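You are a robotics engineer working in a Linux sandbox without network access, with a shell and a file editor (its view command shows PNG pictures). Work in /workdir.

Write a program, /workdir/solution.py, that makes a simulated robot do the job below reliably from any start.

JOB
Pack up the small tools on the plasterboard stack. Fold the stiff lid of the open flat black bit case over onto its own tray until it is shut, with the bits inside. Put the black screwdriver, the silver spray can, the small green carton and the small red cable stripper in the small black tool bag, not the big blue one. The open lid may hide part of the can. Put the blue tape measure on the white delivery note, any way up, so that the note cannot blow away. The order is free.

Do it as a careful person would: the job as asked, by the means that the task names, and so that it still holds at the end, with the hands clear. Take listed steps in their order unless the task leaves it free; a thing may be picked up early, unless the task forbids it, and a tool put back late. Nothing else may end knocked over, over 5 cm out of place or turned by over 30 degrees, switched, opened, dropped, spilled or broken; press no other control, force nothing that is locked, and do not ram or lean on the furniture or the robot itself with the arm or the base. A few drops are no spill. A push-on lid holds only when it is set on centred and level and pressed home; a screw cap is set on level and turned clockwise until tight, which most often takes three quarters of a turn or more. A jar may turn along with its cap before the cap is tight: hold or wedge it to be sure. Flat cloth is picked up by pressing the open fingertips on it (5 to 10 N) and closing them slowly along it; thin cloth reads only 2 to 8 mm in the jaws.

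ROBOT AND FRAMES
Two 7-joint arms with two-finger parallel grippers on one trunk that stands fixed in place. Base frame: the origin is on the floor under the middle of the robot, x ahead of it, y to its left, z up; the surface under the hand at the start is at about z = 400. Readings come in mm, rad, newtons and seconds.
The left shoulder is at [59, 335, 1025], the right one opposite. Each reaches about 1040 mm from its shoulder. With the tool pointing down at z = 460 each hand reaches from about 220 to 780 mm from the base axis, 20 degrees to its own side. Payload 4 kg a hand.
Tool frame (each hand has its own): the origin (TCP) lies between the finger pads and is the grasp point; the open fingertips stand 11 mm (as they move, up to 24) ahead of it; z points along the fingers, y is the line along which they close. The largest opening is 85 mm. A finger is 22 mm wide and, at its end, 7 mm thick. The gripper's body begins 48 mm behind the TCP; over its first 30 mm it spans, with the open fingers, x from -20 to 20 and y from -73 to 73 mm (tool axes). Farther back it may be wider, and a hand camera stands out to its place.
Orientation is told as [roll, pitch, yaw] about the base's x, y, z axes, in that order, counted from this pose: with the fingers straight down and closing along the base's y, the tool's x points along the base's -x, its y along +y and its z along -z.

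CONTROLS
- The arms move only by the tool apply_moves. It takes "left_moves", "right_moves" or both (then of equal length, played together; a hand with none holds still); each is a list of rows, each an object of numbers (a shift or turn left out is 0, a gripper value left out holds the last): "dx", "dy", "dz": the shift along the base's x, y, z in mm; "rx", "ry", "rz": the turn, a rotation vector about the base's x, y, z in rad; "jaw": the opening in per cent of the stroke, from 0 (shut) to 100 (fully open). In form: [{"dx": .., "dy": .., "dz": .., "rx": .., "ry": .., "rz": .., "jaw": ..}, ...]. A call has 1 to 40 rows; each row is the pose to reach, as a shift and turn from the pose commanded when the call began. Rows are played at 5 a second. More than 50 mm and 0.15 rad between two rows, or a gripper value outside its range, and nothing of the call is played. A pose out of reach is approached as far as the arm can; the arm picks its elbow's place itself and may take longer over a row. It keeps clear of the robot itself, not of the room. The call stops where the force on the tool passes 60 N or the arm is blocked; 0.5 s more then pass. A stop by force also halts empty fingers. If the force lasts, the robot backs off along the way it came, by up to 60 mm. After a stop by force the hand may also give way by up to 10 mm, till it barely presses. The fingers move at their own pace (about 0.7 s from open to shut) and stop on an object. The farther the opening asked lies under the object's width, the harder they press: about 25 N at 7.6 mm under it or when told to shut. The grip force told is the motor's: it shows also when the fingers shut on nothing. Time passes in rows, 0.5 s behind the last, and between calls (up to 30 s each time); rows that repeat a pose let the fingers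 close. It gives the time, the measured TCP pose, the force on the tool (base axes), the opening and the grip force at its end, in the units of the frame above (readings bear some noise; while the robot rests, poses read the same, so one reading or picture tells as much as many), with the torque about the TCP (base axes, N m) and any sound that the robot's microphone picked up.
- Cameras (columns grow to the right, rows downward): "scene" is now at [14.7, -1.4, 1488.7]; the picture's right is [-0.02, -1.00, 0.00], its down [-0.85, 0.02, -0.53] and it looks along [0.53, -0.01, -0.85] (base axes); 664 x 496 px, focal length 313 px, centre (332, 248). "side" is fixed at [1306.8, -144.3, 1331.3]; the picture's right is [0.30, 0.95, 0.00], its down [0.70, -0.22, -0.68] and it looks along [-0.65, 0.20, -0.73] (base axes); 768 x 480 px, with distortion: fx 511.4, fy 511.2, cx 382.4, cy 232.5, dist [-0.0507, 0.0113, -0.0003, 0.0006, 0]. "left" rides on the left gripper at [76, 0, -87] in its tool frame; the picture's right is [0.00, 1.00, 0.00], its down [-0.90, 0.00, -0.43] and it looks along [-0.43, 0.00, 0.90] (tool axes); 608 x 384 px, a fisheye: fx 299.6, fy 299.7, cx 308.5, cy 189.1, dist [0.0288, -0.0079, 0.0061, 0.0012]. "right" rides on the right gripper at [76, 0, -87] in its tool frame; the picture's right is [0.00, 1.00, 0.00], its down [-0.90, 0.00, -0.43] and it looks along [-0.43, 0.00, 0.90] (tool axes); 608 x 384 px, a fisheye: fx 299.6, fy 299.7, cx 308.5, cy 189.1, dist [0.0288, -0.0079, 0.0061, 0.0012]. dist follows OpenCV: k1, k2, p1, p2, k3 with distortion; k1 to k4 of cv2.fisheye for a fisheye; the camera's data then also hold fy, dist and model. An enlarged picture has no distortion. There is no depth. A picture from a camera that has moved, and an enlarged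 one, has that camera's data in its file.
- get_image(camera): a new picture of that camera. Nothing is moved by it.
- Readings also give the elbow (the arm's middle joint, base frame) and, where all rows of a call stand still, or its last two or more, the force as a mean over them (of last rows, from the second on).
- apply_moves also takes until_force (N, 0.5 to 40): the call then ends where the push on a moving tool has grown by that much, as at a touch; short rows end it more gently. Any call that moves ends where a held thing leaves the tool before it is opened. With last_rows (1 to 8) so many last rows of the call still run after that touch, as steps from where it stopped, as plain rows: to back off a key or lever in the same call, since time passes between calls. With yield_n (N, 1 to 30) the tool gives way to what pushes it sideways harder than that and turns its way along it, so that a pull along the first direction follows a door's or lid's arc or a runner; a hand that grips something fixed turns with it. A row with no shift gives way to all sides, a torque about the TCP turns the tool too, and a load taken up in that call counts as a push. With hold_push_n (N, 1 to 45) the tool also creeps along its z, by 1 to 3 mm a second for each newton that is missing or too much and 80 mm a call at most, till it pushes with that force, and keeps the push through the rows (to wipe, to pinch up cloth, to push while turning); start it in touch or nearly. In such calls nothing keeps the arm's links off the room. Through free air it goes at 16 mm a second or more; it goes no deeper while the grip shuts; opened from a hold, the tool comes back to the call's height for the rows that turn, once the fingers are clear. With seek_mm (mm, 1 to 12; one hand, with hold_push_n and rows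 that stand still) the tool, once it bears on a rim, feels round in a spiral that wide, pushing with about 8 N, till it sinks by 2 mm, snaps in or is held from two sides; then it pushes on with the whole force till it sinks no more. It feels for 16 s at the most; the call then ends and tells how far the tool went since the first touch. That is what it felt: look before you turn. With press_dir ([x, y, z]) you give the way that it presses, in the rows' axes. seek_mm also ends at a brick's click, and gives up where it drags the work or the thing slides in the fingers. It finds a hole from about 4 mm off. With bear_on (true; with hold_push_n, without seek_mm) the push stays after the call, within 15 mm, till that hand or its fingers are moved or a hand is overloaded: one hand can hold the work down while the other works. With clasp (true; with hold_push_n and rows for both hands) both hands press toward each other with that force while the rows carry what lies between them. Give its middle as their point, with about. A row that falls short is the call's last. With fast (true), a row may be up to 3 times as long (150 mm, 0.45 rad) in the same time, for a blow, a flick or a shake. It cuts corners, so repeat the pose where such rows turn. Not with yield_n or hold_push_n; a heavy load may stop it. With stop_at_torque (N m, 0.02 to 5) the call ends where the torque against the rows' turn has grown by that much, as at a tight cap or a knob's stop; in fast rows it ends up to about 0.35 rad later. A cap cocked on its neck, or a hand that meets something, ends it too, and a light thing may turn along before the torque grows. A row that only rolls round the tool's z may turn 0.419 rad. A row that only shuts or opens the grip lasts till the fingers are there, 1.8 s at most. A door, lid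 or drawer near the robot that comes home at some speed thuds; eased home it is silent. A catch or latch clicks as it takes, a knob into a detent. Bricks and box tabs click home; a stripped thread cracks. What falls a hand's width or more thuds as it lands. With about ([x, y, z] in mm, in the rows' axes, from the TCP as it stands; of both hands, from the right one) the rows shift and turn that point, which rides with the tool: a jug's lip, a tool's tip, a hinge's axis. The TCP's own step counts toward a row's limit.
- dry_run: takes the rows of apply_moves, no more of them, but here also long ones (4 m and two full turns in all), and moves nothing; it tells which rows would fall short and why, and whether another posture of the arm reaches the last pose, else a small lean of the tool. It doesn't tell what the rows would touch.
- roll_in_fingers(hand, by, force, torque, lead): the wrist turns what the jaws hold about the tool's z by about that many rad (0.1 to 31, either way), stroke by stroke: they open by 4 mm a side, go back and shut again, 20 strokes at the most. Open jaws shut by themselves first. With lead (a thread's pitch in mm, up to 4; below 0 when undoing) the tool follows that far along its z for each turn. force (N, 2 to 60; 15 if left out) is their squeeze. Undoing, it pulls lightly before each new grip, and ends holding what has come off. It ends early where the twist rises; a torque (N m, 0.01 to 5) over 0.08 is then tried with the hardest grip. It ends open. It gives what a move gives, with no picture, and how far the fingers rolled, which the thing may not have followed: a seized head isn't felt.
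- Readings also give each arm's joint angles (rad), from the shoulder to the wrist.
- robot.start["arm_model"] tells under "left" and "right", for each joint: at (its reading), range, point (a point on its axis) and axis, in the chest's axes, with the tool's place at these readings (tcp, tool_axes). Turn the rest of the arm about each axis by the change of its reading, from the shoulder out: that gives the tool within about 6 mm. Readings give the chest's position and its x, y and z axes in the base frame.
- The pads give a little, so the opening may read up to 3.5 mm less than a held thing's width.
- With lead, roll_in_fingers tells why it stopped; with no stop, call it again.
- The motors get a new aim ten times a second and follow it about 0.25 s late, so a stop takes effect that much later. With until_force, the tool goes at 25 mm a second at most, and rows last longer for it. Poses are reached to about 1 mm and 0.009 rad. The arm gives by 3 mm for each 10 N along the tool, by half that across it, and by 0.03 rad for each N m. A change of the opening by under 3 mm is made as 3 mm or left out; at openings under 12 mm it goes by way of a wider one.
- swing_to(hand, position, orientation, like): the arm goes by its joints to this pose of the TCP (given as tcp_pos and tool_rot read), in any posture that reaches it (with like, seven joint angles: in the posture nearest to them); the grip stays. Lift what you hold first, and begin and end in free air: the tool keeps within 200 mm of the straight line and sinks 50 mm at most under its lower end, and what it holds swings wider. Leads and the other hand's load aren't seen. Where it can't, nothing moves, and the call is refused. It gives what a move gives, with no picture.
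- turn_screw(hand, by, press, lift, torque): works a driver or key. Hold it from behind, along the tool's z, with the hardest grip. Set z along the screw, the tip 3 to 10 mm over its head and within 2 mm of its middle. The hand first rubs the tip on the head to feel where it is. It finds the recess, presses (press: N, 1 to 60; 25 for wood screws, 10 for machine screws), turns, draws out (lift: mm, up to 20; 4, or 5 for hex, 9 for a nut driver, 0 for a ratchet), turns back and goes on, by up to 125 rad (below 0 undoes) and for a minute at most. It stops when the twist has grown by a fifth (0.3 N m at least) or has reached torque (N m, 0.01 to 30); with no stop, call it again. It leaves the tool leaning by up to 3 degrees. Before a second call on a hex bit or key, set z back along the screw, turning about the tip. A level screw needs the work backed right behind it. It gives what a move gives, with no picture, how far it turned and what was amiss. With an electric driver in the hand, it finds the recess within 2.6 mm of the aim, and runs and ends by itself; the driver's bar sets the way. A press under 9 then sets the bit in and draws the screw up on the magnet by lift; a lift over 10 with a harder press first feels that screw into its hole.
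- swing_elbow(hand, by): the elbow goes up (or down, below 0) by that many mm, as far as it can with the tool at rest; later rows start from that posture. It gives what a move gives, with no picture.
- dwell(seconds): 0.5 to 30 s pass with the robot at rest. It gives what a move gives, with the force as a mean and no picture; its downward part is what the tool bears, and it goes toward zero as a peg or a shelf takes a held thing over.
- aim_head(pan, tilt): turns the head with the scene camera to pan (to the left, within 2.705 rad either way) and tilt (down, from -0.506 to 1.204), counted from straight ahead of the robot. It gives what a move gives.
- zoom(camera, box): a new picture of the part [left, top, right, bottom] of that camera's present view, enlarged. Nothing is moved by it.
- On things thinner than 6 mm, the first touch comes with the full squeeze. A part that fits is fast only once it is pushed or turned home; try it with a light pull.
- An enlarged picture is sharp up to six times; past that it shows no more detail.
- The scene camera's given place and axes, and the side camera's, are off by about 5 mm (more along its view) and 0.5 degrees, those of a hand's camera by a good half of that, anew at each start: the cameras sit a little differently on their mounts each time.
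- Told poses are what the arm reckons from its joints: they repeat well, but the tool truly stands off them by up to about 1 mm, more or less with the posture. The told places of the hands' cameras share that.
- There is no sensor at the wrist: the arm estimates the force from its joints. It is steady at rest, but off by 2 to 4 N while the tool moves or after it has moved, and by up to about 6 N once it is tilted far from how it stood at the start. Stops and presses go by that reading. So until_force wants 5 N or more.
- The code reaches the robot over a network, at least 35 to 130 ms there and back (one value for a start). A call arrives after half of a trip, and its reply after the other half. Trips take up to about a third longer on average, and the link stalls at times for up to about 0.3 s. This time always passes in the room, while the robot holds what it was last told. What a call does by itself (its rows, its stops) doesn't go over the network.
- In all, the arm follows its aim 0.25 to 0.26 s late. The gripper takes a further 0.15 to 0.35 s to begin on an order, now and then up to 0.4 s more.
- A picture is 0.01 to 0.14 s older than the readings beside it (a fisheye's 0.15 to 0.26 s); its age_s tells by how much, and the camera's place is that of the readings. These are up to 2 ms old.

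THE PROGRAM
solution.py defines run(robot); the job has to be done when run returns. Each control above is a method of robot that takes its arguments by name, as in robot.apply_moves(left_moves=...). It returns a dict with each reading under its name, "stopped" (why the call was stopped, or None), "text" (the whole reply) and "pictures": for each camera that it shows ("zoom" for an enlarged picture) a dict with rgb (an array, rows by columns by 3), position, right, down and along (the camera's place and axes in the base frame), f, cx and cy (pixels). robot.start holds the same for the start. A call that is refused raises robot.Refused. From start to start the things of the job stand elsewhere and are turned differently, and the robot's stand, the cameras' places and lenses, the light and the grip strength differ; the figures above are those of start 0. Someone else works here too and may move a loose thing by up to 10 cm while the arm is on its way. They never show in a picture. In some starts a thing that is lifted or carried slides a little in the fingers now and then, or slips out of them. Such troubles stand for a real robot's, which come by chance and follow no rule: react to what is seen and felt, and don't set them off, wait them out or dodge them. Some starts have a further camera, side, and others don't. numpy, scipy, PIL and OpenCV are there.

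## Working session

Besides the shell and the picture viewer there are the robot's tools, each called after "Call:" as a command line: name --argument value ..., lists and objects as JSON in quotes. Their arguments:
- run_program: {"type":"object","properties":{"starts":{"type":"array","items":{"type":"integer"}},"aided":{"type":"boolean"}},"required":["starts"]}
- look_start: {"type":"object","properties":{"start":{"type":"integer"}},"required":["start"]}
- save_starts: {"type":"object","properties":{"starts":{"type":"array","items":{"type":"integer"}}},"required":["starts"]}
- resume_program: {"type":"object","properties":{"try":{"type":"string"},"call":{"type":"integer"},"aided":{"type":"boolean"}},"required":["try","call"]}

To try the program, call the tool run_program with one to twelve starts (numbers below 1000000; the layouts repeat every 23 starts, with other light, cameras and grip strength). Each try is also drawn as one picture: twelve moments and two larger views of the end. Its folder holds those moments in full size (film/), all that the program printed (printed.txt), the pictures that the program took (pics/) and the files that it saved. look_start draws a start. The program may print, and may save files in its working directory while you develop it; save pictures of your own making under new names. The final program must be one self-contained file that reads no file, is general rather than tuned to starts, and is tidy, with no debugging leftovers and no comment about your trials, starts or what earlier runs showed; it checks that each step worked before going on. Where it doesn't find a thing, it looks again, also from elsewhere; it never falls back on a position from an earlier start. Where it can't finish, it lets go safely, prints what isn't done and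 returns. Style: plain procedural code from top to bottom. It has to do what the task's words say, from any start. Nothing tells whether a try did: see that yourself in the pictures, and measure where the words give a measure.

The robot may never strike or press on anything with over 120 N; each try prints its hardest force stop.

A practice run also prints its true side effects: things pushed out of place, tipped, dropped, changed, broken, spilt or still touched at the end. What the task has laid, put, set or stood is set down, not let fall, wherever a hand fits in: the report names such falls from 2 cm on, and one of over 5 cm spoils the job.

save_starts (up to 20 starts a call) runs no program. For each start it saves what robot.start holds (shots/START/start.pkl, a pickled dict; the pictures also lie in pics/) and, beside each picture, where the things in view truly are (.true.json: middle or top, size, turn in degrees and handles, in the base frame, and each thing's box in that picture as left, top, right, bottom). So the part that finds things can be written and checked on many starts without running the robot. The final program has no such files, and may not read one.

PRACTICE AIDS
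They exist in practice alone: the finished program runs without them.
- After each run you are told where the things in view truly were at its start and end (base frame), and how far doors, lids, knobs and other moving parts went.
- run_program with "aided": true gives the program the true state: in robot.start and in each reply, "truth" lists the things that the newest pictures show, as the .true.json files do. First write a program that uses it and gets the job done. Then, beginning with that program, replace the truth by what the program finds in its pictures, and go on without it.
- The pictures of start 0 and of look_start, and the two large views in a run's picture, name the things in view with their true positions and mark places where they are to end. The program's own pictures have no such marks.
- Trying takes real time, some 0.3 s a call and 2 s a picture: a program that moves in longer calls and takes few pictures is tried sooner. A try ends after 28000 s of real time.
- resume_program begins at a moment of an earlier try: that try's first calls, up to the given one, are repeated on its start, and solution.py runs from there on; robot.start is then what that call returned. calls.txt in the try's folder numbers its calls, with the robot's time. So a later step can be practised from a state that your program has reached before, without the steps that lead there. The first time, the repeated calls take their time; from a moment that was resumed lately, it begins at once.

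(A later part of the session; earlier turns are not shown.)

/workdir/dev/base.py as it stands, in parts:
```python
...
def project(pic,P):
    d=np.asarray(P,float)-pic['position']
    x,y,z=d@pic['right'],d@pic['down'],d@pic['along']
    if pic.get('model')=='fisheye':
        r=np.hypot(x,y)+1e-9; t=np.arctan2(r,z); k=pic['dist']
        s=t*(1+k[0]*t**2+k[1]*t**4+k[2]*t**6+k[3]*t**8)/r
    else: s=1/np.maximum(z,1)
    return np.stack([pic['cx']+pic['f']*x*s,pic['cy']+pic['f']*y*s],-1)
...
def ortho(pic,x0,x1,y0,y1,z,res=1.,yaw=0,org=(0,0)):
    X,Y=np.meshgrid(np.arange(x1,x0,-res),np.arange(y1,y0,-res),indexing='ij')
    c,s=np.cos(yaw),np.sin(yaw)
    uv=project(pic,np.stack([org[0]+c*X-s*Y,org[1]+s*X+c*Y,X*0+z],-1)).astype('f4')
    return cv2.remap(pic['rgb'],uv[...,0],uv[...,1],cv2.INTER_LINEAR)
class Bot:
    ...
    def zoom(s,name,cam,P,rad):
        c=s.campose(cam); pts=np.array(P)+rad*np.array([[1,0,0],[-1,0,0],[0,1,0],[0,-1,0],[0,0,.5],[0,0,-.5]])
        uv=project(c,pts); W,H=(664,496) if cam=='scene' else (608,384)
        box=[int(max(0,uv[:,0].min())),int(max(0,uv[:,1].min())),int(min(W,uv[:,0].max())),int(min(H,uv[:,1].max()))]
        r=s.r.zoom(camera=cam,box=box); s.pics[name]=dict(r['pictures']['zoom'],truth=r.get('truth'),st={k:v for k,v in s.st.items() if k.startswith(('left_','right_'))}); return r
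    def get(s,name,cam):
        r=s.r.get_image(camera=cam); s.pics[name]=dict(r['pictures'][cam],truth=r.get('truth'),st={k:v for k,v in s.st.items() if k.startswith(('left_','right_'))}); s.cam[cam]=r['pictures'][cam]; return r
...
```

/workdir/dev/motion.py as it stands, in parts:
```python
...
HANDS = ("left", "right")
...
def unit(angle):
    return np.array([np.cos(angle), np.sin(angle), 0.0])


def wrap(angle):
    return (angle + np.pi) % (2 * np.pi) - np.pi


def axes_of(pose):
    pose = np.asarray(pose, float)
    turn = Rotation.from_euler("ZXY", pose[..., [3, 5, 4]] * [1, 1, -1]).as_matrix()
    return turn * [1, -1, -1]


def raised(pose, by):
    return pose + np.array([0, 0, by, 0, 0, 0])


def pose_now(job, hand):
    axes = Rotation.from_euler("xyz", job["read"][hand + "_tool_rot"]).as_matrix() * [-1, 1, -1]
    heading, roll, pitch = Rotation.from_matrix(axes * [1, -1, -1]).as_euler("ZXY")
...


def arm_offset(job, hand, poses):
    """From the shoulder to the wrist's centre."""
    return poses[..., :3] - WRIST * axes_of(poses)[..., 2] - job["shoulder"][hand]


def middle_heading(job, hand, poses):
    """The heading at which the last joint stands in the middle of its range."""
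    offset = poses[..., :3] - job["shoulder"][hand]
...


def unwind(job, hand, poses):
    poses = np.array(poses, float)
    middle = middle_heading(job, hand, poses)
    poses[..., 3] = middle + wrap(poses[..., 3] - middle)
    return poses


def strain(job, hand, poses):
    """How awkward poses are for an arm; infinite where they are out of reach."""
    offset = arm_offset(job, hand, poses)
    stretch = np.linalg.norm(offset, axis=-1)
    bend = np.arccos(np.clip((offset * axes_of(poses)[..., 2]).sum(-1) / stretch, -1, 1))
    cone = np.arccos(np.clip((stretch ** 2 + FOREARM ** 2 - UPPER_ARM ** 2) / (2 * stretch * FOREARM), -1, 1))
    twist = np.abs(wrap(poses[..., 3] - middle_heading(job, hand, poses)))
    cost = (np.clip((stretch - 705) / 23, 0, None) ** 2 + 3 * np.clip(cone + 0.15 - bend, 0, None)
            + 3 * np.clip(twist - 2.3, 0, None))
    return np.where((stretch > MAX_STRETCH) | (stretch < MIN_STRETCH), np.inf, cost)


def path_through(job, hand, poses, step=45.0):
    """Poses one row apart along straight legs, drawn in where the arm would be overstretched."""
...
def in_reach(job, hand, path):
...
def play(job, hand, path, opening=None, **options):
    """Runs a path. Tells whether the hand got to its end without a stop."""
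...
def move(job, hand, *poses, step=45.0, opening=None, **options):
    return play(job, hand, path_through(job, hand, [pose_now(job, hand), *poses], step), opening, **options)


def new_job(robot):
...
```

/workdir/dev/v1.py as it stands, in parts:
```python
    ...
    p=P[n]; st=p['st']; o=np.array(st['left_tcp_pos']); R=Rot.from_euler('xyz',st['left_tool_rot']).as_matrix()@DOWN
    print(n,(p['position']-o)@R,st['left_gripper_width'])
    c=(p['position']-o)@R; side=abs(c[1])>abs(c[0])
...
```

```bash
cd /workdir
python3 - <<'E'
import re
s=open('dev/motion.py').read()
s=s.replace('''    near = job["heading"][hand]
    return np.r_[job["read"][hand + "_tcp_pos"], near + wrap(heading - near), -pitch, roll]
''','''    place = np.array(job["read"][hand + "_tcp_pos"])
    joints = job["read"][hand + "_joint angles"]
    twist = joints[6] + joints[4] * np.cos(joints[5]) - joints[2] * np.cos(joints[1] + joints[3]) * 0
    near = middle_heading(job, hand, place) + (-twist if hand == "left" else twist)
    return np.r_[place, near + wrap(heading - near), -pitch, roll]
'''.replace(' - joints[2] * np.cos(joints[1] + joints[3]) * 0',''))
s=s.replace('''return 0.8 * np.arctan2(offset[..., 1], offset[..., 0]) + (-0.3 if hand == "left" else 0.3)''','return np.arctan2(offset[..., 1], offset[..., 0])')
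s=s.replace('''        nearest = np.argmin(np.linalg.norm(part[:, :3] - there, axis=1)) if reply["stopped"] else -1
        job["heading"][hand] = part[nearest, 3]
''','')
s=s.replace('"heading": {"left": -2.6, "right": 3.6}, ','')
s=s.replace('np.clip(twist - 2.5, 0, None)','np.clip(twist - 2.3, 0, None)')
open('dev/motion.py','w').write(s)
E
cat > solution.py <<'E'
import sys, pickle, os; sys.path.insert(0,'/workdir/dev')
from motion import *
from base import project
import functools
def run(robot):
    log=functools.partial(print,file=open('log.txt','w'),flush=True)
    job=new_job(robot); pics={}
    def keep(n,r,c):
        pics[n]=dict(r['pictures'][c],truth=r.get('truth'),camera=c,read={k:v for k,v in job['read'].items() if k.startswith(('left_','right_','head'))}); return r
    c=job['centre']; az=np.arctan2(c[1],c[0])
    for h in ('right','left'):
        s=1 if h=='left' else -1
        for i,(a,b,p) in enumerate([(740,240,.3),(430,240,.15)]):
            q=np.r_[a*unit(az)+s*b*unit(az+np.pi/2)+[0,0,860],az,p,0]
            log(h,move(job,h,q),pose_now(job,h).round(2),job['read'][h+'_joint angles'])
            keep(f'{h}{i}',robot.get_image(camera=h),h)
        q=np.array([300,600*s,950,.8*s,0,0])
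        log(h,'park',move(job,h,q),job['read'][h+'_joint angles'],job['read']['stopped'])
    job['read'].update(robot.aim_head(pan=float(az),tilt=1.05))
    r=keep('scene',robot.get_image(camera='scene'),'scene'); cam=r['pictures']['scene']
    for i,(a,b) in enumerate([(450,200),(450,-200),(780,250),(780,-250)]):
        u,v=project(cam,a*unit(az)+b*unit(az+np.pi/2)+[0,0,400])
        keep(f'tile{i}',robot.zoom(camera='scene',box=[int(u-100),int(v-75),int(u+100),int(v+75)]),'zoom')
    pickle.dump(pics,open('pics.pkl','wb'))
    T={t['name']:t for p in pics.values() for t in p['truth']}
    lid=T['bit case lid']; a=np.array(lid['axis']); a/=np.linalg.norm(a); n=np.array([-a[1],a[0],0]); H=np.array(lid['pivot']); up=np.array([0,0,1.])
    pts=[]
    for th in np.radians(np.r_[112:5:-4]):
        rho=np.interp(th,[.8,1.75],[88,105])
        pts.append(H+rho*(np.cos(th)*n+np.sin(th)*up)+22*(-np.sin(th)*n+np.cos(th)*up))
    pts=np.array(pts); best=[]
    hn=np.arctan2(n[1],n[0])
    for h in HANDS:
        for hd in (hn,hn+np.pi):
            for p in np.radians([-20,-10,0,10,20]):
                for r in np.radians([-20,-10,0,10,20]):
                    Q=np.c_[pts,np.tile([hd,p,r],(len(pts),1))]; Q[:,3]=unwind(job,h,Q[0])[3]; Q[:,:3]-=14*axes_of(Q[0])[:,2]
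                    best.append((strain(job,h,Q).max()+5*(p*p+r*r),h,Q))
    best.sort(key=lambda t:t[0]); cost,h,Q=best[0]; log(cost,h,Q[0].round(2))
    path=path_through(job,h,[pose_now(job,h),raised(Q[0],250),raised(Q[0],100)])
    log('reach',in_reach(job,h,np.vstack([path,Q])))
    play(job,h,path); keep('case',robot.get_image(camera=h),h)
    move(job,h,Q[0],opening=0)
    log(play(job,h,Q),job['read'][h+'_wrist_force'],job['read'][h+'_joint angles'])
    for F in (8,20,35):
        log(F,move(job,h,raised(pose_now(job,h),-30),step=2,until_force=F),pose_now(job,h).round(1),job['read'][h+'_wrist_force'],job['read']['text'].split('head pan')[1][:200])
        r=robot.get_image(camera='scene'); log([t['now'] for t in r['truth'] if t['name']=='bit case lid'])
    r=robot.apply_moves(**{h+'_moves':[{}]*6},hold_push_n=30); job['read'].update(r); log(pose_now(job,h).round(1),job['read'][h+'_wrist_force'],job['read']['text'].split('head pan')[1][:200])
    move(job,h,raised(Q[-1],150),opening=85)
    r=keep('shut',robot.get_image(camera=h),h)
    for t in r['truth']:
        if t['name']=='bit case lid': print('RESULT',t['now'],np.array(t['pivot'])-H,t['axis'],lid['axis'])
    pickle.dump(pics,open('pics.pkl','wb'))
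E
```

```text
(no output)
```

Call:
run_program --starts '[2,5,6]' --aided true

```text
start 2: the program ran to its end; ended at 46 s after 30 calls; force stops 0; side effects: none; picture: runs/007_start2/film.png
truly, at the start (base frame, mm): bit case lid middle [581.0, 229.0, 468.0], turned to 100.0 degrees (shut 0.0, open 110.0); flat screwdriver middle [300.0, 350.0, 415.0], turned 0.0 degrees; small tool bag top [302.0, 707.0, 421.0], turned 6.0 degrees; silicone spray can middle [709.0, 334.0, 426.0], turned -36.0 degrees; cable stripper middle [504.0, 537.0, 413.0], turned -100.0 degrees; panel pins box middle [352.0, -57.0, 420.0], turned -163.0 degrees; tape measure middle [536.0, 68.0, 433.0], turned -78.0 degrees; delivery note middle [340.0, 180.0, 400.0], its own corners [[281.0, 111.0, 400.0], [385.0, 101.0, 400.0], [399.0, 249.0, 400.0], [295.0, 259.0, 400.0]], 100% lying open; earth wire spool middle [683.0, 451.0, 436.0], turned 0.0 degrees
truly, at the end (base frame, mm): bit case lid middle [505.0, 245.0, 419.0], turned to -0.0 degrees (shut 0.0, open 110.0); flat screwdriver middle [300.0, 350.0, 415.0], turned 0.0 degrees; small tool bag top [302.0, 707.0, 421.0], turned 6.0 degrees; silicone spray can middle [709.0, 334.0, 426.0], turned -36.0 degrees; cable stripper middle [504.0, 537.0, 413.0], turned -100.0 degrees; panel pins box middle [352.0, -57.0, 420.0], turned -163.0 degrees; tape measure middle [536.0, 68.0, 433.0], turned -78.0 degrees; delivery note middle [340.0, 180.0, 400.0], its own corners [[281.0, 111.0, 400.0], [385.0, 101.0, 400.0], [399.0, 249.0, 400.0], [295.0, 259.0, 400.0]], 100% lying open; driver bit middle [509.0, 246.0, 407.0], turned -7.0 degrees; driver bit middle [492.0, 223.0, 407.0], turned -17.0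 degrees; driver bit middle [508.0, 270.0, 407.0], turned -12.0 degrees; driver bit middle [507.0, 291.0, 407.0], turned -17.0 degrees; bit case middle [507.0, 245.0, 405.0], turned -102.0 degrees; driver bit middle [494.0, 202.0, 407.0], turned -12.0 degrees; tape scrap middle [465.0, 343.0, 407.0], turned 0.0 degrees; sheath scrap middle [408.0, 400.0, 403.0], turned 20.0 degrees
truly, parts that move: bit case lid turns from 0 (shut) to 110 (open) degrees: 100 at the start, -0 to 100 on the way, -0 at the end
RESULT -0.0 [-1.  0.  0.] [0.21, 0.98, 0.0] [0.21, 0.98, 0.0]

start 5: the program ran to its end; ended at 48 s after 30 calls; force stops 0; side effects: none; picture: runs/007_start5/film.png
truly, at the start (base frame, mm): bit case lid middle [608.0, -214.0, 468.0], turned to 100.0 degrees (shut 0.0, open 110.0); flat screwdriver middle [397.0, 89.0, 415.0], turned -140.0 degrees; small tool bag top [748.0, 322.0, 421.0], turned -39.0 degrees; silicone spray can middle [773.0, -230.0, 426.0], turned -81.0 degrees; cable stripper middle [517.0, 121.0, 413.0], turned -119.0 degrees; panel pins box middle [332.0, -340.0, 420.0], turned -56.0 degrees; tape measure middle [587.0, -310.0, 433.0], turned -11.0 degrees; delivery note middle [403.0, -78.0, 400.0], its own corners [[313.0, -84.0, 400.0], [379.0, -165.0, 400.0], [494.0, -71.0, 400.0], [427.0, 10.0, 400.0]], 100% lying open; frame sealant cartridge middle [646.0, -592.0, 570.0], turned -5.0 degrees
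truly, at the end (base frame, mm): bit case lid middle [568.0, -148.0, 419.0], turned to -0.0 degrees (shut 0.0, open 110.0); flat screwdriver middle [397.0, 89.0, 415.0], turned -140.0 degrees; small tool bag top [748.0, 322.0, 421.0], turned -39.0 degrees; silicone spray can middle [773.0, -230.0, 426.0], turned -81.0 degrees; cable stripper middle [517.0, 121.0, 413.0], turned -119.0 degrees; panel pins box middle [332.0, -340.0, 420.0], turned -56.0 degrees; tape measure middle [587.0, -310.0, 433.0], turned -11.0 degrees; delivery note middle [403.0, -78.0, 400.0], its own corners [[313.0, -84.0, 400.0], [379.0, -165.0, 400.0], [494.0, -71.0, 400.0], [427.0, 10.0, 400.0]], 100% lying open; driver bit middle [543.0, -155.0, 407.0], turned -62.0 degrees; driver bit middle [571.0, -151.0, 407.0], turned -52.0 degrees; driver bit middle [588.0, -133.0, 407.0], turned -57.0 degrees; driver bit middle [530.0, -170.0, 407.0], turned -57.0 degrees; bit case middle [569.0, -149.0, 405.0], turned -147.0 degrees; driver bit middle [601.0, -117.0, 407.0], turned -62.0 degrees; tape scrap middle [608.0, -50.0, 407.0], turned -45.0 degrees; sheath scrap middle [606.0, 30.0, 403.0], turned -25.0 degrees
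truly, parts that move: bit case lid turns from 0 (shut) to 110 (open) degrees: 100 at the start, -0 to 100 on the way, -0 at the end
RESULT -0.0 [2. 1. 0.] [0.84, 0.54, 0.0] [0.84, 0.54, 0.0]

start 6: the program ran to its end; ended at 45 s after 30 calls; force stops 0; side effects: none; picture: runs/007_start6/film.png
truly, at the start (base frame, mm): bit case lid middle [631.0, 329.0, 468.0], turned to 100.0 degrees (shut 0.0, open 110.0); flat screwdriver middle [271.0, 304.0, 415.0], turned 104.0 degrees; small tool bag top [352.0, 807.0, 421.0], turned 6.0 degrees; silicone spray can middle [759.0, 434.0, 426.0], turned -36.0 degrees; cable stripper middle [606.0, 685.0, 413.0], turned 31.0 degrees; panel pins box middle [486.0, 81.0, 420.0], turned 70.0 degrees; tape measure middle [732.0, 49.0, 433.0], turned -44.0 degrees; delivery note middle [390.0, 280.0, 400.0], its own corners [[331.0, 211.0, 400.0], [435.0, 201.0, 400.0], [449.0, 349.0, 400.0], [345.0, 359.0, 400.0]], 100% lying open; sheath scrap middle [458.0, 500.0, 403.0], turned 20.0 degrees; tape scrap middle [515.0, 443.0, 407.0], turned 0.0 degrees
truly, at the end (base frame, mm): bit case lid middle [557.0, 346.0, 419.0], turned to -0.0 degrees (shut 0.0, open 110.0); flat screwdriver middle [271.0, 304.0, 415.0], turned 104.0 degrees; small tool bag top [352.0, 807.0, 421.0], turned 6.0 degrees; silicone spray can middle [759.0, 434.0, 426.0], turned -36.0 degrees; cable stripper middle [606.0, 685.0, 413.0], turned 31.0 degrees; panel pins box middle [486.0, 81.0, 420.0], turned 70.0 degrees; tape measure middle [732.0, 49.0, 433.0], turned -44.0 degrees; delivery note middle [390.0, 280.0, 400.0], its own corners [[331.0, 211.0, 400.0], [435.0, 201.0, 400.0], [449.0, 349.0, 400.0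], [345.0, 359.0, 400.0]], 100% lying open; driver bit middle [544.0, 323.0, 407.0], turned -17.0 degrees; driver bit middle [561.0, 346.0, 407.0], turned -7.0 degrees; driver bit middle [560.0, 370.0, 407.0], turned -12.0 degrees; driver bit middle [558.0, 391.0, 407.0], turned -17.0 degrees; bit case middle [559.0, 345.0, 405.0], turned -102.0 degrees; driver bit middle [546.0, 303.0, 407.0], turned -12.0 degrees; tape scrap middle [515.0, 443.0, 407.0], turned 0.0 degrees; sheath scrap middle [458.0, 500.0, 403.0], turned 20.0 degrees
truly, parts that move: bit case lid turns from 0 (shut) to 110 (open) degrees: 100 at the start, -0 to 100 on the way, -0 at the end
RESULT -0.0 [1. 0. 0.] [0.21, 0.98, 0.0] [0.21, 0.98, 0.0]
```

```bash
cd /workdir; cat runs/007*/log.txt | cut -c1-220
```

```text
right True [ 6.945e+02  1.703e+02  8.605e+02  5.900e-01  3.000e-01 -0.000e+00] [0.723, 1.269, 0.367, 0.286, -0.337, 1.302, -0.033]
right True [4.903e+02 4.020e+01 8.599e+02 5.900e-01 1.500e-01 1.000e-02] [0.935, 0.702, 0.367, 1.52, -0.314, 0.824, 0.126]
right park True [-0.051, 0.349, 1.038, 1.941, -0.344, 1.049, 0.443] None
left True [ 4.802e+02  6.132e+02  8.601e+02  5.900e-01  3.000e-01 -0.000e+00] [-0.794, 0.534, -0.278, 1.899, 0.34, 0.44, -0.304]
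left True [ 3.099e+02  4.926e+02  8.603e+02  5.900e-01  1.500e-01 -0.000e+00] [-0.918, 0.244, -0.394, 2.374, 0.255, 0.405, -0.279]
left park True [-1.124, 0.26, -0.34, 1.915, 0.103, 0.984, -0.063] None
0.1523087098933543 left [ 6.2378e+02  2.1998e+02  5.1390e+02 -2.1000e-01 -1.7000e-01  0.0000e+00]
reach True
True [-1.1, 0.3, -0.7] [0.026, 1.489, -0.25, 1.456, 0.641, 0.463, -0.476]
8 False [ 4.831e+02  2.497e+02  4.503e+02 -2.000e-01 -2.000e-01 -0.000e+00] [-0.9, 0.9, 2.4] , tilt: [0.593, 1.052]
stopped in row 8 (left hand): the force on the tool changed by as much as was asked; the commanded pose now lies on the row's line, as far along as the tool got
[2.4]
20 False [ 4.828e+02  2.495e+02  4.474e+02 -2.000e-01 -2.000e-01  0.000e+00] [-1.3, 0.4, 2.3] , tilt: [0.593, 1.052]
heard: click
stopped in row 8 (left hand): the force on the tool changed by as much as was asked; the commanded pose now lies on the row's line, as far along as the tool got
[-0.0]
35 False [ 4.833e+02  2.496e+02  4.473e+02 -2.000e-01 -2.000e-01  0.000e+00] [-1.0, 0.3, 2.9] , tilt: [0.593, 1.052]
stopped in row 10 (left hand): the force on the tool changed by as much as was asked; the commanded pose now lies on the row's line, as far along as the tool got
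[-0.0]
[ 4.835e+02  2.496e+02  4.465e+02 -2.000e-01 -2.000e-01  0.000e+00] [-7.0, 0.6, 32.1] , tilt: [0.593, 1.052]
right True [ 6.733e+02 -3.911e+02  8.603e+02 -2.100e-01  3.000e-01  0.000e+00] [-0.066, 0.707, 0.028, 1.506, 0.033, 0.632, -0.152]
right True [ 3.695e+02 -3.244e+02  8.600e+02 -2.100e-01  1.500e-01 -0.000e+00] [0.11, 0.239, 0.061, 2.351, 0.072, 0.41, -0.325]
right park True [-0.552, 0.243, 0.372, 1.929, -0.112, 0.993, 0.171] None
left True [ 7.734e+02  7.900e+01  8.602e+02 -2.100e-01  3.000e-01  0.000e+00] [0.363, 1.038, 0.026, 0.794, 0.024, 1.014, -0.152]
left True [ 4.705e+02  1.445e+02  8.599e+02 -2.100e-01  1.600e-01  0.000e+00] [0.463, 0.475, 0.023, 1.932, 0.049, 0.583, -0.272]
left park True [-0.457, 0.251, 0.483, 1.929, -0.14, 0.998, 0.209] None
0.0 right [ 630.3  -248.25  514.11    2.14    0.      0.  ]
reach True
True [0.5, -0.6, 1.3] [0.281, 1.501, -0.197, 1.279, 0.518, 0.414, 1.363]
8 False [ 552.7 -127.   449.3    2.1   -0.     0. ] [-0.1, -0.9, 3.2] , tilt: [-0.211, 1.049]
stopped in row 10 (right hand): the force on the tool changed by as much as was asked; the commanded pose now lies on the row's line, as far along as the tool got
[2.2]
20 False [ 551.9 -126.6  445.4    2.1   -0.     0. ] [-0.6, -1.0, 2.2] , tilt: [-0.211, 1.049]
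heard: click
stopped in row 9 (right hand): the force on the tool changed by as much as was asked; the commanded pose now lies on the row's line, as far along as the tool got
[-0.0]
35 False [ 552.7 -126.2  445.5    2.1   -0.     0. ] [-1.1, -1.0, 3.5] , tilt: [-0.211, 1.049]
stopped in row 10 (right hand): the force on the tool changed by as much as was asked; the commanded pose now lies on the row's line, as far along as the tool got
[-0.0]
[ 553.4 -126.2  445.1    2.1   -0.     0. ] [-10.1, -4.2, 30.5] , tilt: [-0.211, 1.049]
right True [7.043e+02 1.569e+02 8.602e+02 5.700e-01 3.000e-01 0.000e+00] [0.689, 1.267, 0.283, 0.286, -0.26, 1.299, -0.045]
right True [ 4.911e+02  2.810e+01  8.600e+02  5.700e-01  1.500e-01 -0.000e+00] [0.892, 0.682, 0.309, 1.548, -0.246, 0.798, 0.063]
right park True [-0.093, 0.326, 0.976, 1.941, -0.314, 1.037, 0.408] None
left True [4.955e+02 5.999e+02 8.606e+02 5.700e-01 3.000e-01 0.000e+00] [-0.723, 0.539, -0.237, 1.88, 0.302, 0.449, -0.284]
left True [ 3.180e+02  4.789e+02  8.595e+02  5.600e-01  1.500e-01 -0.000e+00] [-0.78, 0.236, -0.3, 2.375, 0.201, 0.4, -0.25]
left park True [-1.07, 0.255, -0.271, 1.909, 0.079, 0.99, -0.037] None
0.0 left [ 6.7141e+02  3.2048e+02  5.1411e+02 -2.1000e-01  0.0000e+00  0.0000e+00]
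reach True
True [-0.8, 1.8, -0.9] [-0.129, 1.454, -0.126, 1.517, 0.621, 0.216, -0.283]
8 False [ 5.309e+02  3.508e+02  4.493e+02 -2.000e-01 -0.000e+00 -0.000e+00] [0.5, 2.2, 2.0] , tilt: [0.569, 1.052]
stopped in row 9 (left hand): the force on the tool changed by as much as was asked; the commanded pose now lies on the row's line, as far along as the tool got
[2.3]
20 False [ 5.297e+02  3.507e+02  4.457e+02 -2.000e-01 -0.000e+00 -0.000e+00] [-2.1, 1.1, 3.4] , tilt: [0.569, 1.052]
heard: click
stopped in row 8 (left hand): the force on the tool changed by as much as was asked; the commanded pose now lies on the row's line, as far along as the tool got
[-0.0]
35 False [ 5.322e+02  3.506e+02  4.458e+02 -2.000e-01 -0.000e+00 -0.000e+00] [-1.7, 2.1, 4.7] , tilt: [0.569, 1.052]
stopped in row 10 (left hand): the force on the tool changed by as much as was asked; the commanded pose now lies on the row's line, as far along as the tool got
[-0.0]
[ 5.326e+02  3.505e+02  4.454e+02 -2.000e-01 -0.000e+00  0.000e+00] [-8.8, 2.5, 30.2] , tilt: [0.569, 1.052]
```

```bash
cd /workdir
cat > dev/v2.py <<'E'
import sys; sys.path.insert(0,'/workdir/dev')
from base import *
P=pickle.load(open('runs/007_start2/pics.pkl','rb'))
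def g(im): return (255*(im/255.)**.65).astype('uint8')
def fit(im):
    o=np.zeros((496,664,3),'uint8'); o[:im.shape[0],:im.shape[1]]=im; return g(o)
ims=[fit(P[n]['rgb']) for n in ['right0','right1','scene','left0','left1','tile3']]
cv2.imwrite('view/a.png',np.vstack([np.hstack(ims[:3]),np.hstack(ims[3:])])[...,::-1])
E
python3 dev/v2.py
```

```text
(no output)
```

View /workdir/view/a.png

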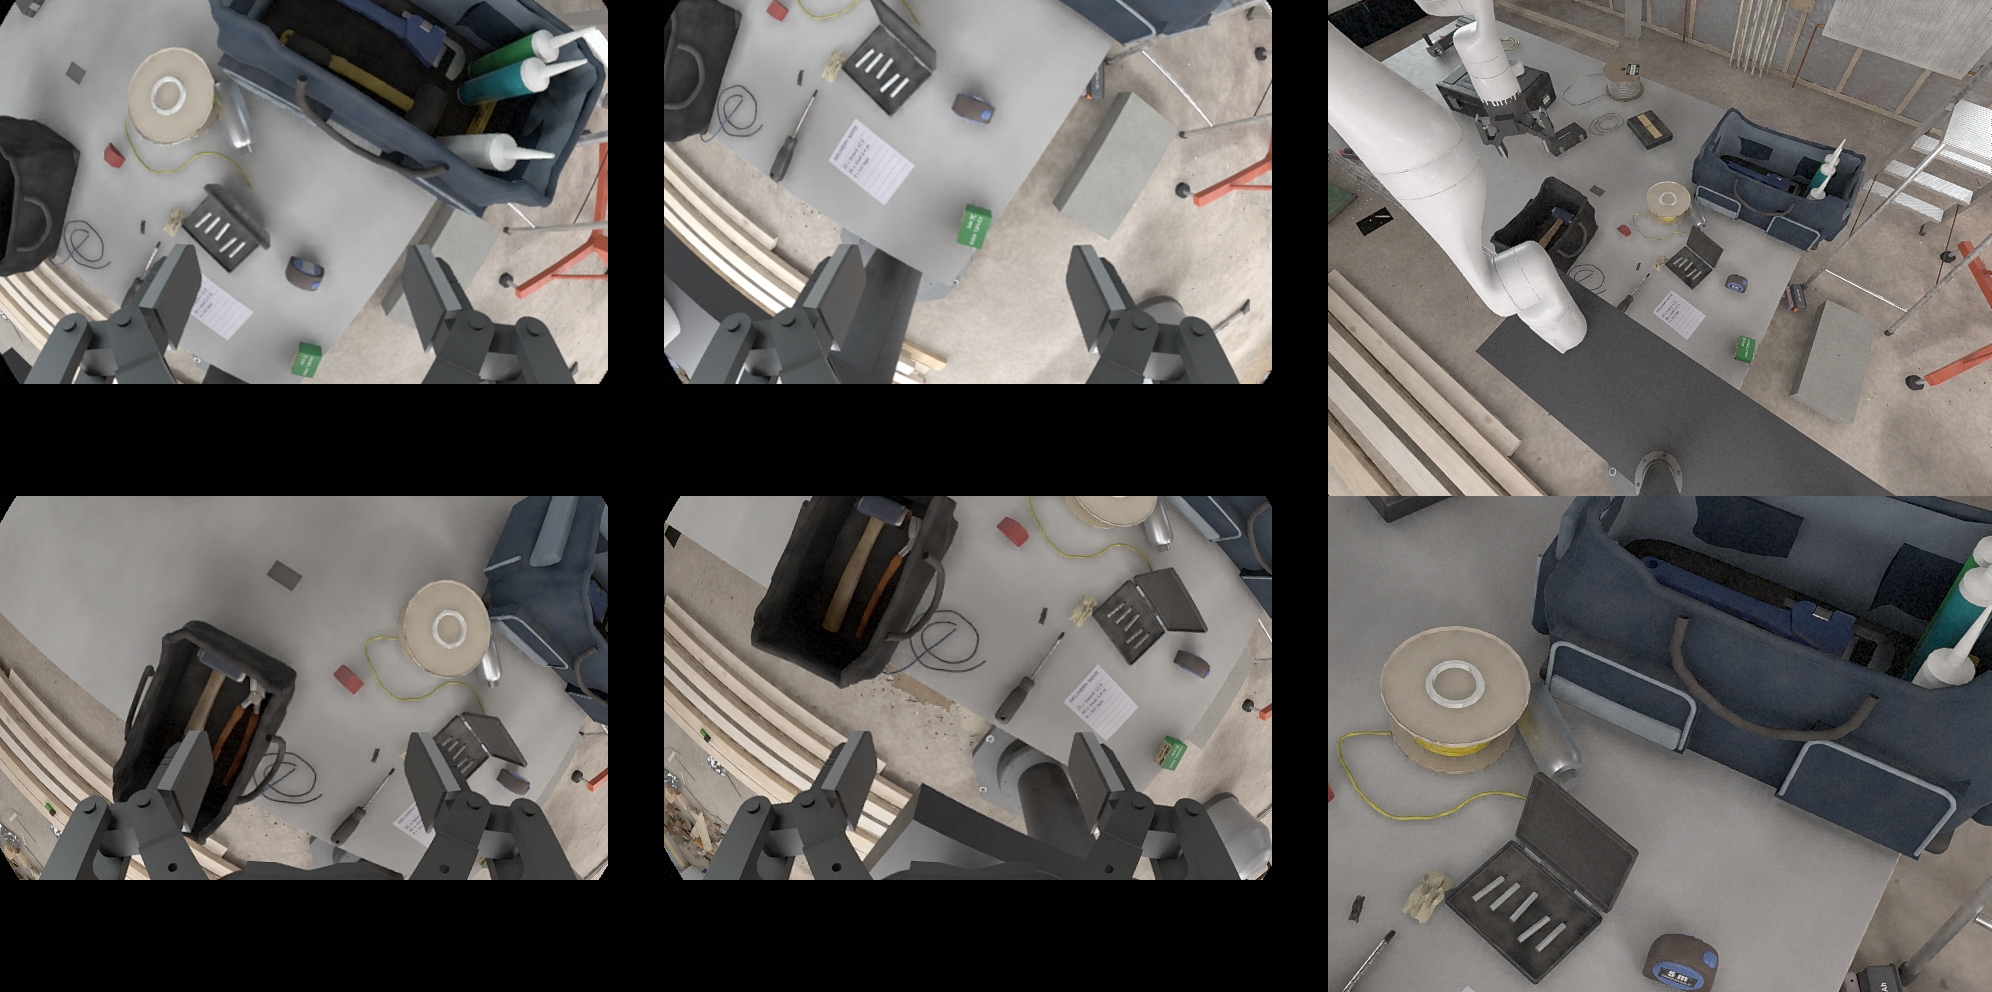

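```bash
cd /workdir; cat > dev/v2.py <<'E'
import sys; sys.path.insert(0,'/workdir/dev')
from base import *
P=pickle.load(open('runs/007_start2/pics.pkl','rb'))
P6=pickle.load(open('runs/007_start6/pics.pkl','rb'))
def g(im): return (255*(im/255.)**.6).astype('uint8')
def rays(pic,uv):
    x,y=(uv[0]-pic['cx'])/pic['f'],(uv[1]-pic['cy'])/pic['f']
    if pic.get('model')=='fisheye':
        x,y=cv2.fisheye.undistortPoints(np.array([[[x,y]]]),np.eye(3),np.array(pic['dist']))[0,0]
    d=pic['along']+x*pic['right']+y*pic['down']; return d/np.linalg.norm(d)
def tri(*obs):
    A=0;b=0
    for n,uv in obs:
        d=rays(P[n],uv); M=np.eye(3)-np.outer(d,d); A=A+M; b=b+M@P[n]['position']
    return np.linalg.solve(A,b).round()
def onz(n,uv,z):
    d=rays(P[n],uv); p=P[n]['position']; return (p+d*(z-p[2])/d[2]).round()
print('spool',tri(('right0',(168,95)),('left0',(450,133)),('tile3',(127,188))), onz('tile3',(52,188),473),onz('tile3',(201,188),473))
print('handle L',tri(('right0',(302,77)),('tile3',(356,122))),'handle R',tri(('right0',(445,167)),('tile3',(545,201))))
print('pocketL topleft',tri(('left0',(497,121)),('tile3',(226,149))))
print('pocket bottoms',onz('tile3',(355,260),405),onz('tile3',(591,362),405),onz('tile3',(450,302),405))
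print('plate',[onz('scene',uv,740) for uv in [(148,351),(200,312),(533,495),(325,495)]])
ims=[]
for n,pp in [('right0',P),('scene',P),('left0',P)]:
  for z in (400,500,620):
    im=g(ortho(pp[n],600,1200,-150,650,z,2))
    for x in range(600,1200,100): im[(1200-x)//2-1]=im[(1200-x)//2-1]*.5+[0,120,120]; cv2.putText(im,str(x),(0,(1200-x)//2-3),0,.35,(255,255,0))
    for y in range(-100,650,100): im[:,(650-y)//2]=im[:,(650-y)//2]*.5+[0,120,120]; cv2.putText(im,str(y),((650-y)//2,10),0,.35,(255,255,0))
    ims.append(im)
cv2.imwrite('view/a.png',np.vstack([np.hstack(ims[i:i+3]) for i in (0,3,6)])[...,::-1])
E
python3 dev/v2.py
```

```text
spool [677. 453. 478.] [628. 531. 473.] [726. 386. 473.]
handle L [801. 250. 602.] handle R [809.  42. 611.]
pocketL topleft [764. 386. 494.]
pocket bottoms [785. 200. 405.] [810. -87. 405.] [794.  80. 405.]
plate [array([-92., 466., 740.]), array([ 36., 436., 740.]), array([ 128., -319.,  740.]), array([-85.,  -4., 740.])]
```

View /workdir/view/a.png

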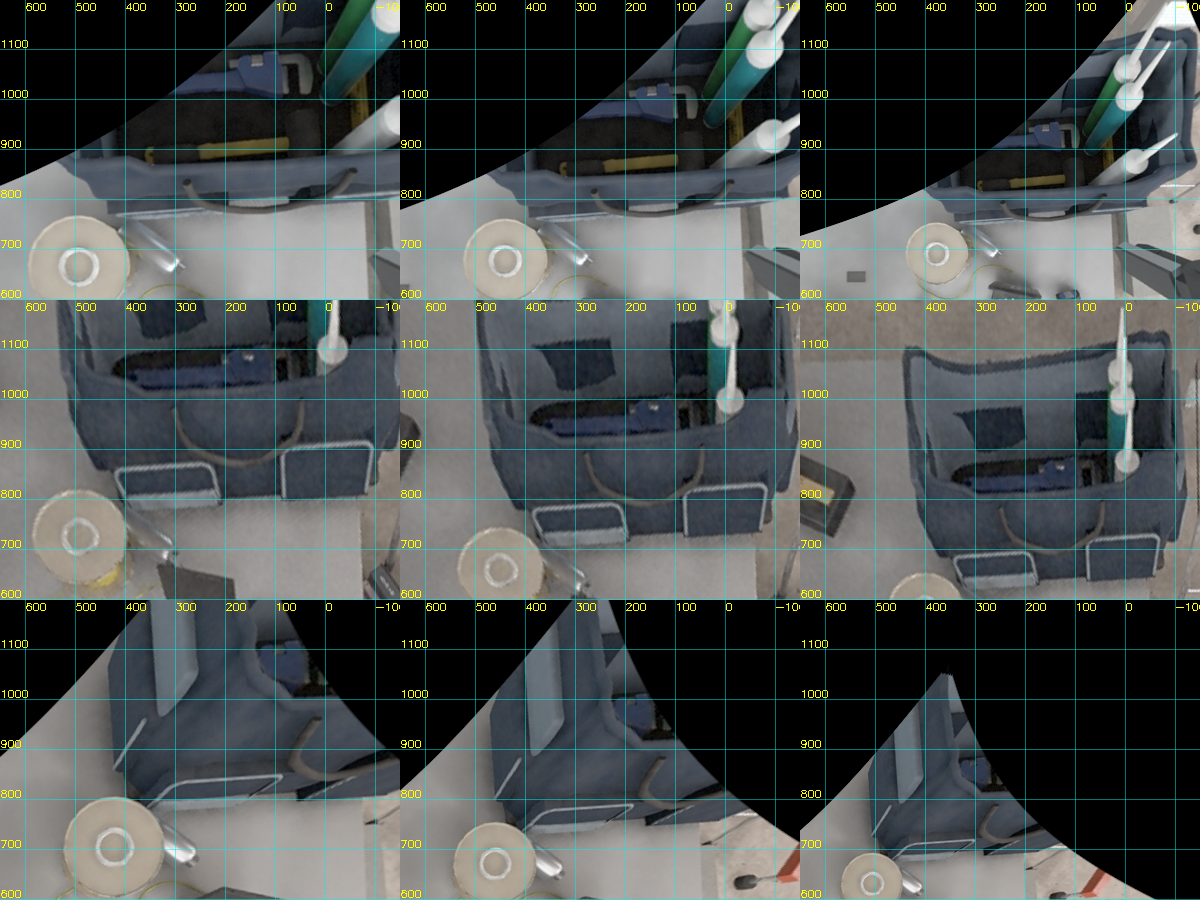

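```bash
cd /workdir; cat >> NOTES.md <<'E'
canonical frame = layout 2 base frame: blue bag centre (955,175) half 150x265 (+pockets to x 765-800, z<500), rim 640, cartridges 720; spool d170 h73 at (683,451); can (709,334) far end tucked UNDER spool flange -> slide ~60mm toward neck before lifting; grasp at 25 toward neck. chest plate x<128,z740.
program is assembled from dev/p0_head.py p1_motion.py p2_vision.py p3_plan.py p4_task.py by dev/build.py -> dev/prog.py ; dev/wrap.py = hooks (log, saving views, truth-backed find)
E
cat > dev/p0_head.py <<'E'
"""Packs up the small tools on the plasterboard stack.

Things are found by fitting their known shapes to the pictures, each hold is planned together with the
place where the thing is to be set down, and each step is checked by sight, grip width or touch.
Lengths are in mm and angles in rad, in the base frame.
"""
import itertools

import cv2
import numpy as np
from scipy.spatial.transform import Rotation

TABLE = 400.0
UP = np.array([0.0, 0.0, 1.0])
HANDS = ("left", "right")

WRIST, UPPER_ARM, FOREARM = 309.5, 420.9, 314.4
MAX_STRETCH, MIN_STRETCH = 728.0, 300.0

BAG_ROOM, BAG_FLOOR, BAG_RIM = np.array([132.0, 80.0]), 421.0, 605.0
HINGE_BACK, HINGE_HEIGHT, LID_LENGTH, LID_THICKNESS = 57.0, 11.0, 117.0, 11.0


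# ---------------------------------------------------------------- shapes
# A shape is a list of convex parts, each an array of corners; x runs along the thing and z up from the table.

def slab(half_width, *sections):
    """A part with flat sides, from (x, bottom, top) sections."""
    return np.array([[x, y, z] for x, *levels in sections for z in levels for y in (-half_width, half_width)], float)


def block(length, width, height):
    return slab(width / 2, (-length / 2, 0, height), (length / 2, 0, height))


def rod(height, *sections):
    """A round part that lies along x, from (x, radius) sections."""
    angles = np.arange(12) * np.pi / 6
    return np.array([[x, r * np.cos(a), height + r * np.sin(a)] for x, r in sections for a in angles])


def disc(radius, bottom, top):
    angles = np.arange(20) * np.pi / 10
    return np.array([[radius * np.cos(a), radius * np.sin(a), z] for z in (bottom, top) for a in angles])


def bit_case(degrees):
    """The tray, with its front toward +x, and the lid opened by so much."""
    lid = slab(70, (2, 0, LID_THICKNESS), (LID_LENGTH, 0, LID_THICKNESS))
    lid = Rotation.from_euler("y", -degrees, degrees=True).apply(lid) + [-HINGE_BACK, 0, HINGE_HEIGHT]
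    return [block(110, 140, HINGE_HEIGHT), lid]


LID_ANGLES = (100, 110, 88, 70, 45, 20, 0)

# Each thing has one shape for each way in which it can rest.
SHAPES = {
    "carton": [[block(70, 50, 40)], [block(70, 40, 50)], [block(50, 40, 70)]],
    "stripper": [[slab(15, (-30, 0, 12), (-16, 0, 26), (16, 0, 26), (30, 0, 12))]],
    "screwdriver": [[rod(15.5, (-107, 10), (-100, 16), (-30, 16), (-5, 8)), rod(15.5, (-5, 3.5), (107, 3.5))]],
    "can": [[rod(26, (-67, 26), (38, 26), (52, 14)), rod(26, (52, 11), (67, 11))]],
    "tape": [[slab(16, (-36, 5, 45), (-26, 0, 60), (-10, 0, 67), (10, 0, 67), (26, 0, 60), (36, 5, 45))],
             [block(72, 66, 32)]],
    "note": [[block(148, 105, 1)]],
    "case": [bit_case(degrees) for degrees in LID_ANGLES],
    "bag": [[block(295, 190, 180)]],
    "big bag": [[block(520, 310, 235)]],
    "spool": [[disc(85, 68, 73), disc(85, 0, 5)]],
}

# Where along a thing the pads may take it, the best place first.
HOLD_PLACES = {"carton": (0, -12, 12), "stripper": (0, -8, 8), "screwdriver": (-52, -40, -66),
               "can": (-8, 10, 24, -28), "tape": (0,)}
PITCHES = np.radians([-20, -10, 0, 8, 15, 21, 27, 33, 39])

TASKS = {"case": "the bit case is not shut", "tape": "the tape measure is not on the delivery note",
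         "screwdriver": "the screwdriver is not in the bag", "stripper": "the cable stripper is not in the bag",
         "carton": "the green carton is not in the bag", "can": "the spray can is not in the bag"}


def unit(angle):
    return np.array([np.cos(angle), np.sin(angle), 0.0])


def wrap(angle):
    return (angle + np.pi) % (2 * np.pi) - np.pi


def turned(points, angle):
    """Points turned about the upright axis; the angle may be an array that broadcasts against them."""
    c, s = np.cos(angle), np.sin(angle)
    x, y = c * points[..., 0] - s * points[..., 1], s * points[..., 0] + c * points[..., 1]
    return np.stack([x, y, points[..., 2] + 0 * x], -1)


def placed(points, spot):
    """Points of a shape that stands on the table at spot = [x, y, yaw]."""
    spot = np.asarray(spot, float)
    return turned(np.asarray(points, float), spot[..., 2]) + spot * [1, 1, 0] + TABLE * UP


def shape_of(thing):
    return SHAPES[thing["name"]][thing["rest"]]


def size_of(thing):
    return np.ptp(np.vstack(shape_of(thing)), axis=0)


E
cat > dev/p1_motion.py <<'E'
# ---------------------------------------------------------------- poses and reach
# A pose is [x, y, z, heading, pitch, roll]. The heading is the side on which the hand's camera sits,
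# the pitch swings the fingers toward that side, and the roll turns the hand about that direction.

def axes_of(poses):
    angles = np.asarray(poses, float)[..., [3, 5, 4]] * [1, 1, -1]
    turn = Rotation.from_euler("ZXY", angles.reshape(-1, 3)).as_matrix()
    return turn.reshape(angles.shape + (3,)) * [1, -1, -1]


def shifted(pose, by):
    return pose + np.r_[by, 0, 0, 0]


def bearing(job, hand, poses):
    """The direction from the shoulder; at this heading the last joint stands in the middle of its range."""
    offset = poses[..., :3] - job["shoulder"][hand]
    return np.arctan2(offset[..., 1], offset[..., 0])


def pose_now(job, hand):
    place = np.array(job["read"][hand + "_tcp_pos"])
    turn = Rotation.from_euler("xyz", job["read"][hand + "_tool_rot"]).as_matrix() * [-1, -1, 1]
    heading, roll, pitch = Rotation.from_matrix(turn).as_euler("ZXY")
    joints = job["read"][hand + "_joint angles"]
    twist = joints[6] + joints[4] * np.cos(joints[5])
    near = bearing(job, hand, place) + (-twist if hand == "left" else twist)
    return np.r_[place, near + wrap(heading - near), -pitch, roll]


def opening_now(job, hand):
    return job["read"][hand + "_gripper_width"]


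def unwound(job, hand, poses):
    poses = np.array(poses, float)
    middle = bearing(job, hand, poses)
    poses[..., 3] = middle + wrap(poses[..., 3] - middle)
    return poses


def strain(job, hand, poses):
    """How awkward poses are for an arm; infinite where they are out of its reach."""
    fingers = axes_of(poses)[..., 2]
    arm = poses[..., :3] - WRIST * fingers - job["shoulder"][hand]
    stretch = np.linalg.norm(arm, axis=-1)
    bend = np.arccos(np.clip((arm * fingers).sum(-1) / stretch, -1, 1))
    straight = np.arccos(np.clip((stretch ** 2 + FOREARM ** 2 - UPPER_ARM ** 2) / (2 * stretch * FOREARM), -1, 1))
    twist = np.abs(wrap(poses[..., 3] - bearing(job, hand, poses)))
    cost = (np.maximum(stretch - 705, 0) ** 2 / 500 + 2 * np.maximum(straight + 0.15 - bend, 0)
            + 3 * np.maximum(twist - 2.3, 0))
    return np.where((stretch > MAX_STRETCH) | (stretch < MIN_STRETCH), np.inf, cost)


# ---------------------------------------------------------------- room for the hand
# The hand and its load are balls [x, y, z, radius]; what stands on the table is upright prisms
# [x, y, yaw, half length, half width, corner radius, top].

def tip_length(opening):
    return 24 - 13 * (opening / 85) ** 2.3


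def hand_balls(opening):
    tip, half = tip_length(opening), opening / 2
    knuckle, elbow = np.array([half + 22, tip - 49]), np.array([55 + 0.095 * opening, -64 - 0.27 * opening])
    balls = []
    for x, y in itertools.product((-1, 1), repeat=2):
        balls += [[5 * x, y * (half + 6), tip - back, 7] for back in (6, 18, 30)]
        balls += [[10 * x, y * side, z, 8.5] for side, z in np.linspace(knuckle, elbow - [1, 0], 4)]
        balls += [[-42, 8 * y, -102 + 10 * x, 13]]
    balls += [[0, 0, -68, 20], [0, -24, -80, 20], [0, 24, -80, 20], [81, 0, -99, 22], [55, 0, -114, 9]]
    balls += [[60, y, -152, 17] for y in (-30, 0, 30)]
    balls += [[0, 0, z, 39] for z in range(-125, -290, -25)] + [[0, 0, -WRIST, 60]]
    return np.array(balls, float)


def shape_balls(thing):
    balls = []
    for part in shape_of(thing):
        low, high = part.min(0), part.max(0)
        radius = min(9, (high - low).min() / 2)
        xs = np.linspace(low[0] + radius, high[0] - radius, int((high - low)[0] / 22) + 2)
        ys, zs = ((low[i] + radius, high[i] - radius) for i in (1, 2))
        balls += [[x, y, z, radius] for x, y, z in itertools.product(xs, ys, zs)]
    return np.unique(balls, axis=0)


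def prisms(job, without=None):
    rows = []
    for name, thing in job["things"].items():
        if name in (without, "note"):
            continue
        for part in shape_of(thing):
            low, high = part.min(0), part.max(0)
            middle, half = placed((low + high) / 2, thing["spot"]), (high - low) / 2
            corner = half[0] if name == "spool" else 0
            rows.append([*middle[:2], thing["spot"][2], *half[:2], corner, TABLE + high[2]])
        if name == "bag":
            rows += [[*thing["spot"], 152, 100, 15, BAG_RIM], [*thing["spot"], 65, 145, 40, TABLE + 175]]
        if name == "big bag":
            rows += [[*thing["spot"], 255, 180, 10, TABLE + 105], [*thing["spot"], 230, 115, 0, TABLE + 330]]
    return np.array(rows)


def balls_at(poses, balls):
    return poses[..., None, :3] + balls[:, :3] @ np.swapaxes(axes_of(poses), -1, -2)


def beside(points, prism):
    """The distance from a prism in plan view, below zero inside it."""
    local = np.abs(turned(points - [prism[0], prism[1], 0], -prism[2])[..., :2]) - prism[3:5] + prism[5]
    return np.linalg.norm(np.maximum(local, 0), axis=-1) + np.minimum(local.max(-1), 0) - prism[5]


def clearance(points, radii, obstacles):
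    gap = np.full(points.shape[:-2], np.inf)
    for prism in obstacles:
        side, above = beside(points, prism), points[..., 2] - prism[6]
        distance = np.hypot(np.maximum(side, 0), np.maximum(above, 0)) + np.minimum(np.maximum(side, above), 0)
        gap = np.minimum(gap, (distance - radii).min(-1))
    return gap


def rise_needed(poses, balls, obstacles, margin):
    points = balls_at(poses, balls)
    level = np.full(points.shape[:-1], TABLE)
    for prism in obstacles:
        level = np.where(beside(points, prism) < balls[:, 3] + 25, np.maximum(level, prism[6]), level)
    return np.maximum((level + margin + balls[:, 3] - points[..., 2]).max(-1), 0)


# ---------------------------------------------------------------- moving

def line_through(poses, step=45.0):
    """Poses at most one row apart, along straight legs."""
    path = []
    for a, b in zip(poses[:-1], poses[1:]):
        count = int(max(np.linalg.norm(b[:3] - a[:3]) / step, np.linalg.norm(b[3:] - a[3:]) / 0.12)) + 1
        path += list(np.linspace(a, b, count + 1)[1:])
    return np.array(path)


def route(job, hand, start, goal, balls, margin):
    """A way that stays in reach and rises over whatever lies between its ends."""
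    way = np.vstack([start, line_through([start, goal], 35)])
    arm = way[:, :3] - WRIST * axes_of(way)[..., 2] - job["shoulder"][hand]
    out = np.hypot(arm[:, 0], arm[:, 1])
    allowed = np.clip(out, 250, np.sqrt(np.maximum(MAX_STRETCH ** 2 - arm[:, 2] ** 2, 250 ** 2)))
    way[1:, :2] += (arm[:, :2] * (allowed / out - 1)[:, None])[1:]
    needed = way[:, 2] + rise_needed(way, balls, prisms(job), margin)
    rows_apart = np.abs(np.subtract.outer(np.arange(len(way)), np.arange(len(way))))
    way[:, 2] = (needed - 28 * np.maximum(rows_apart - 1, 0)).max(1)
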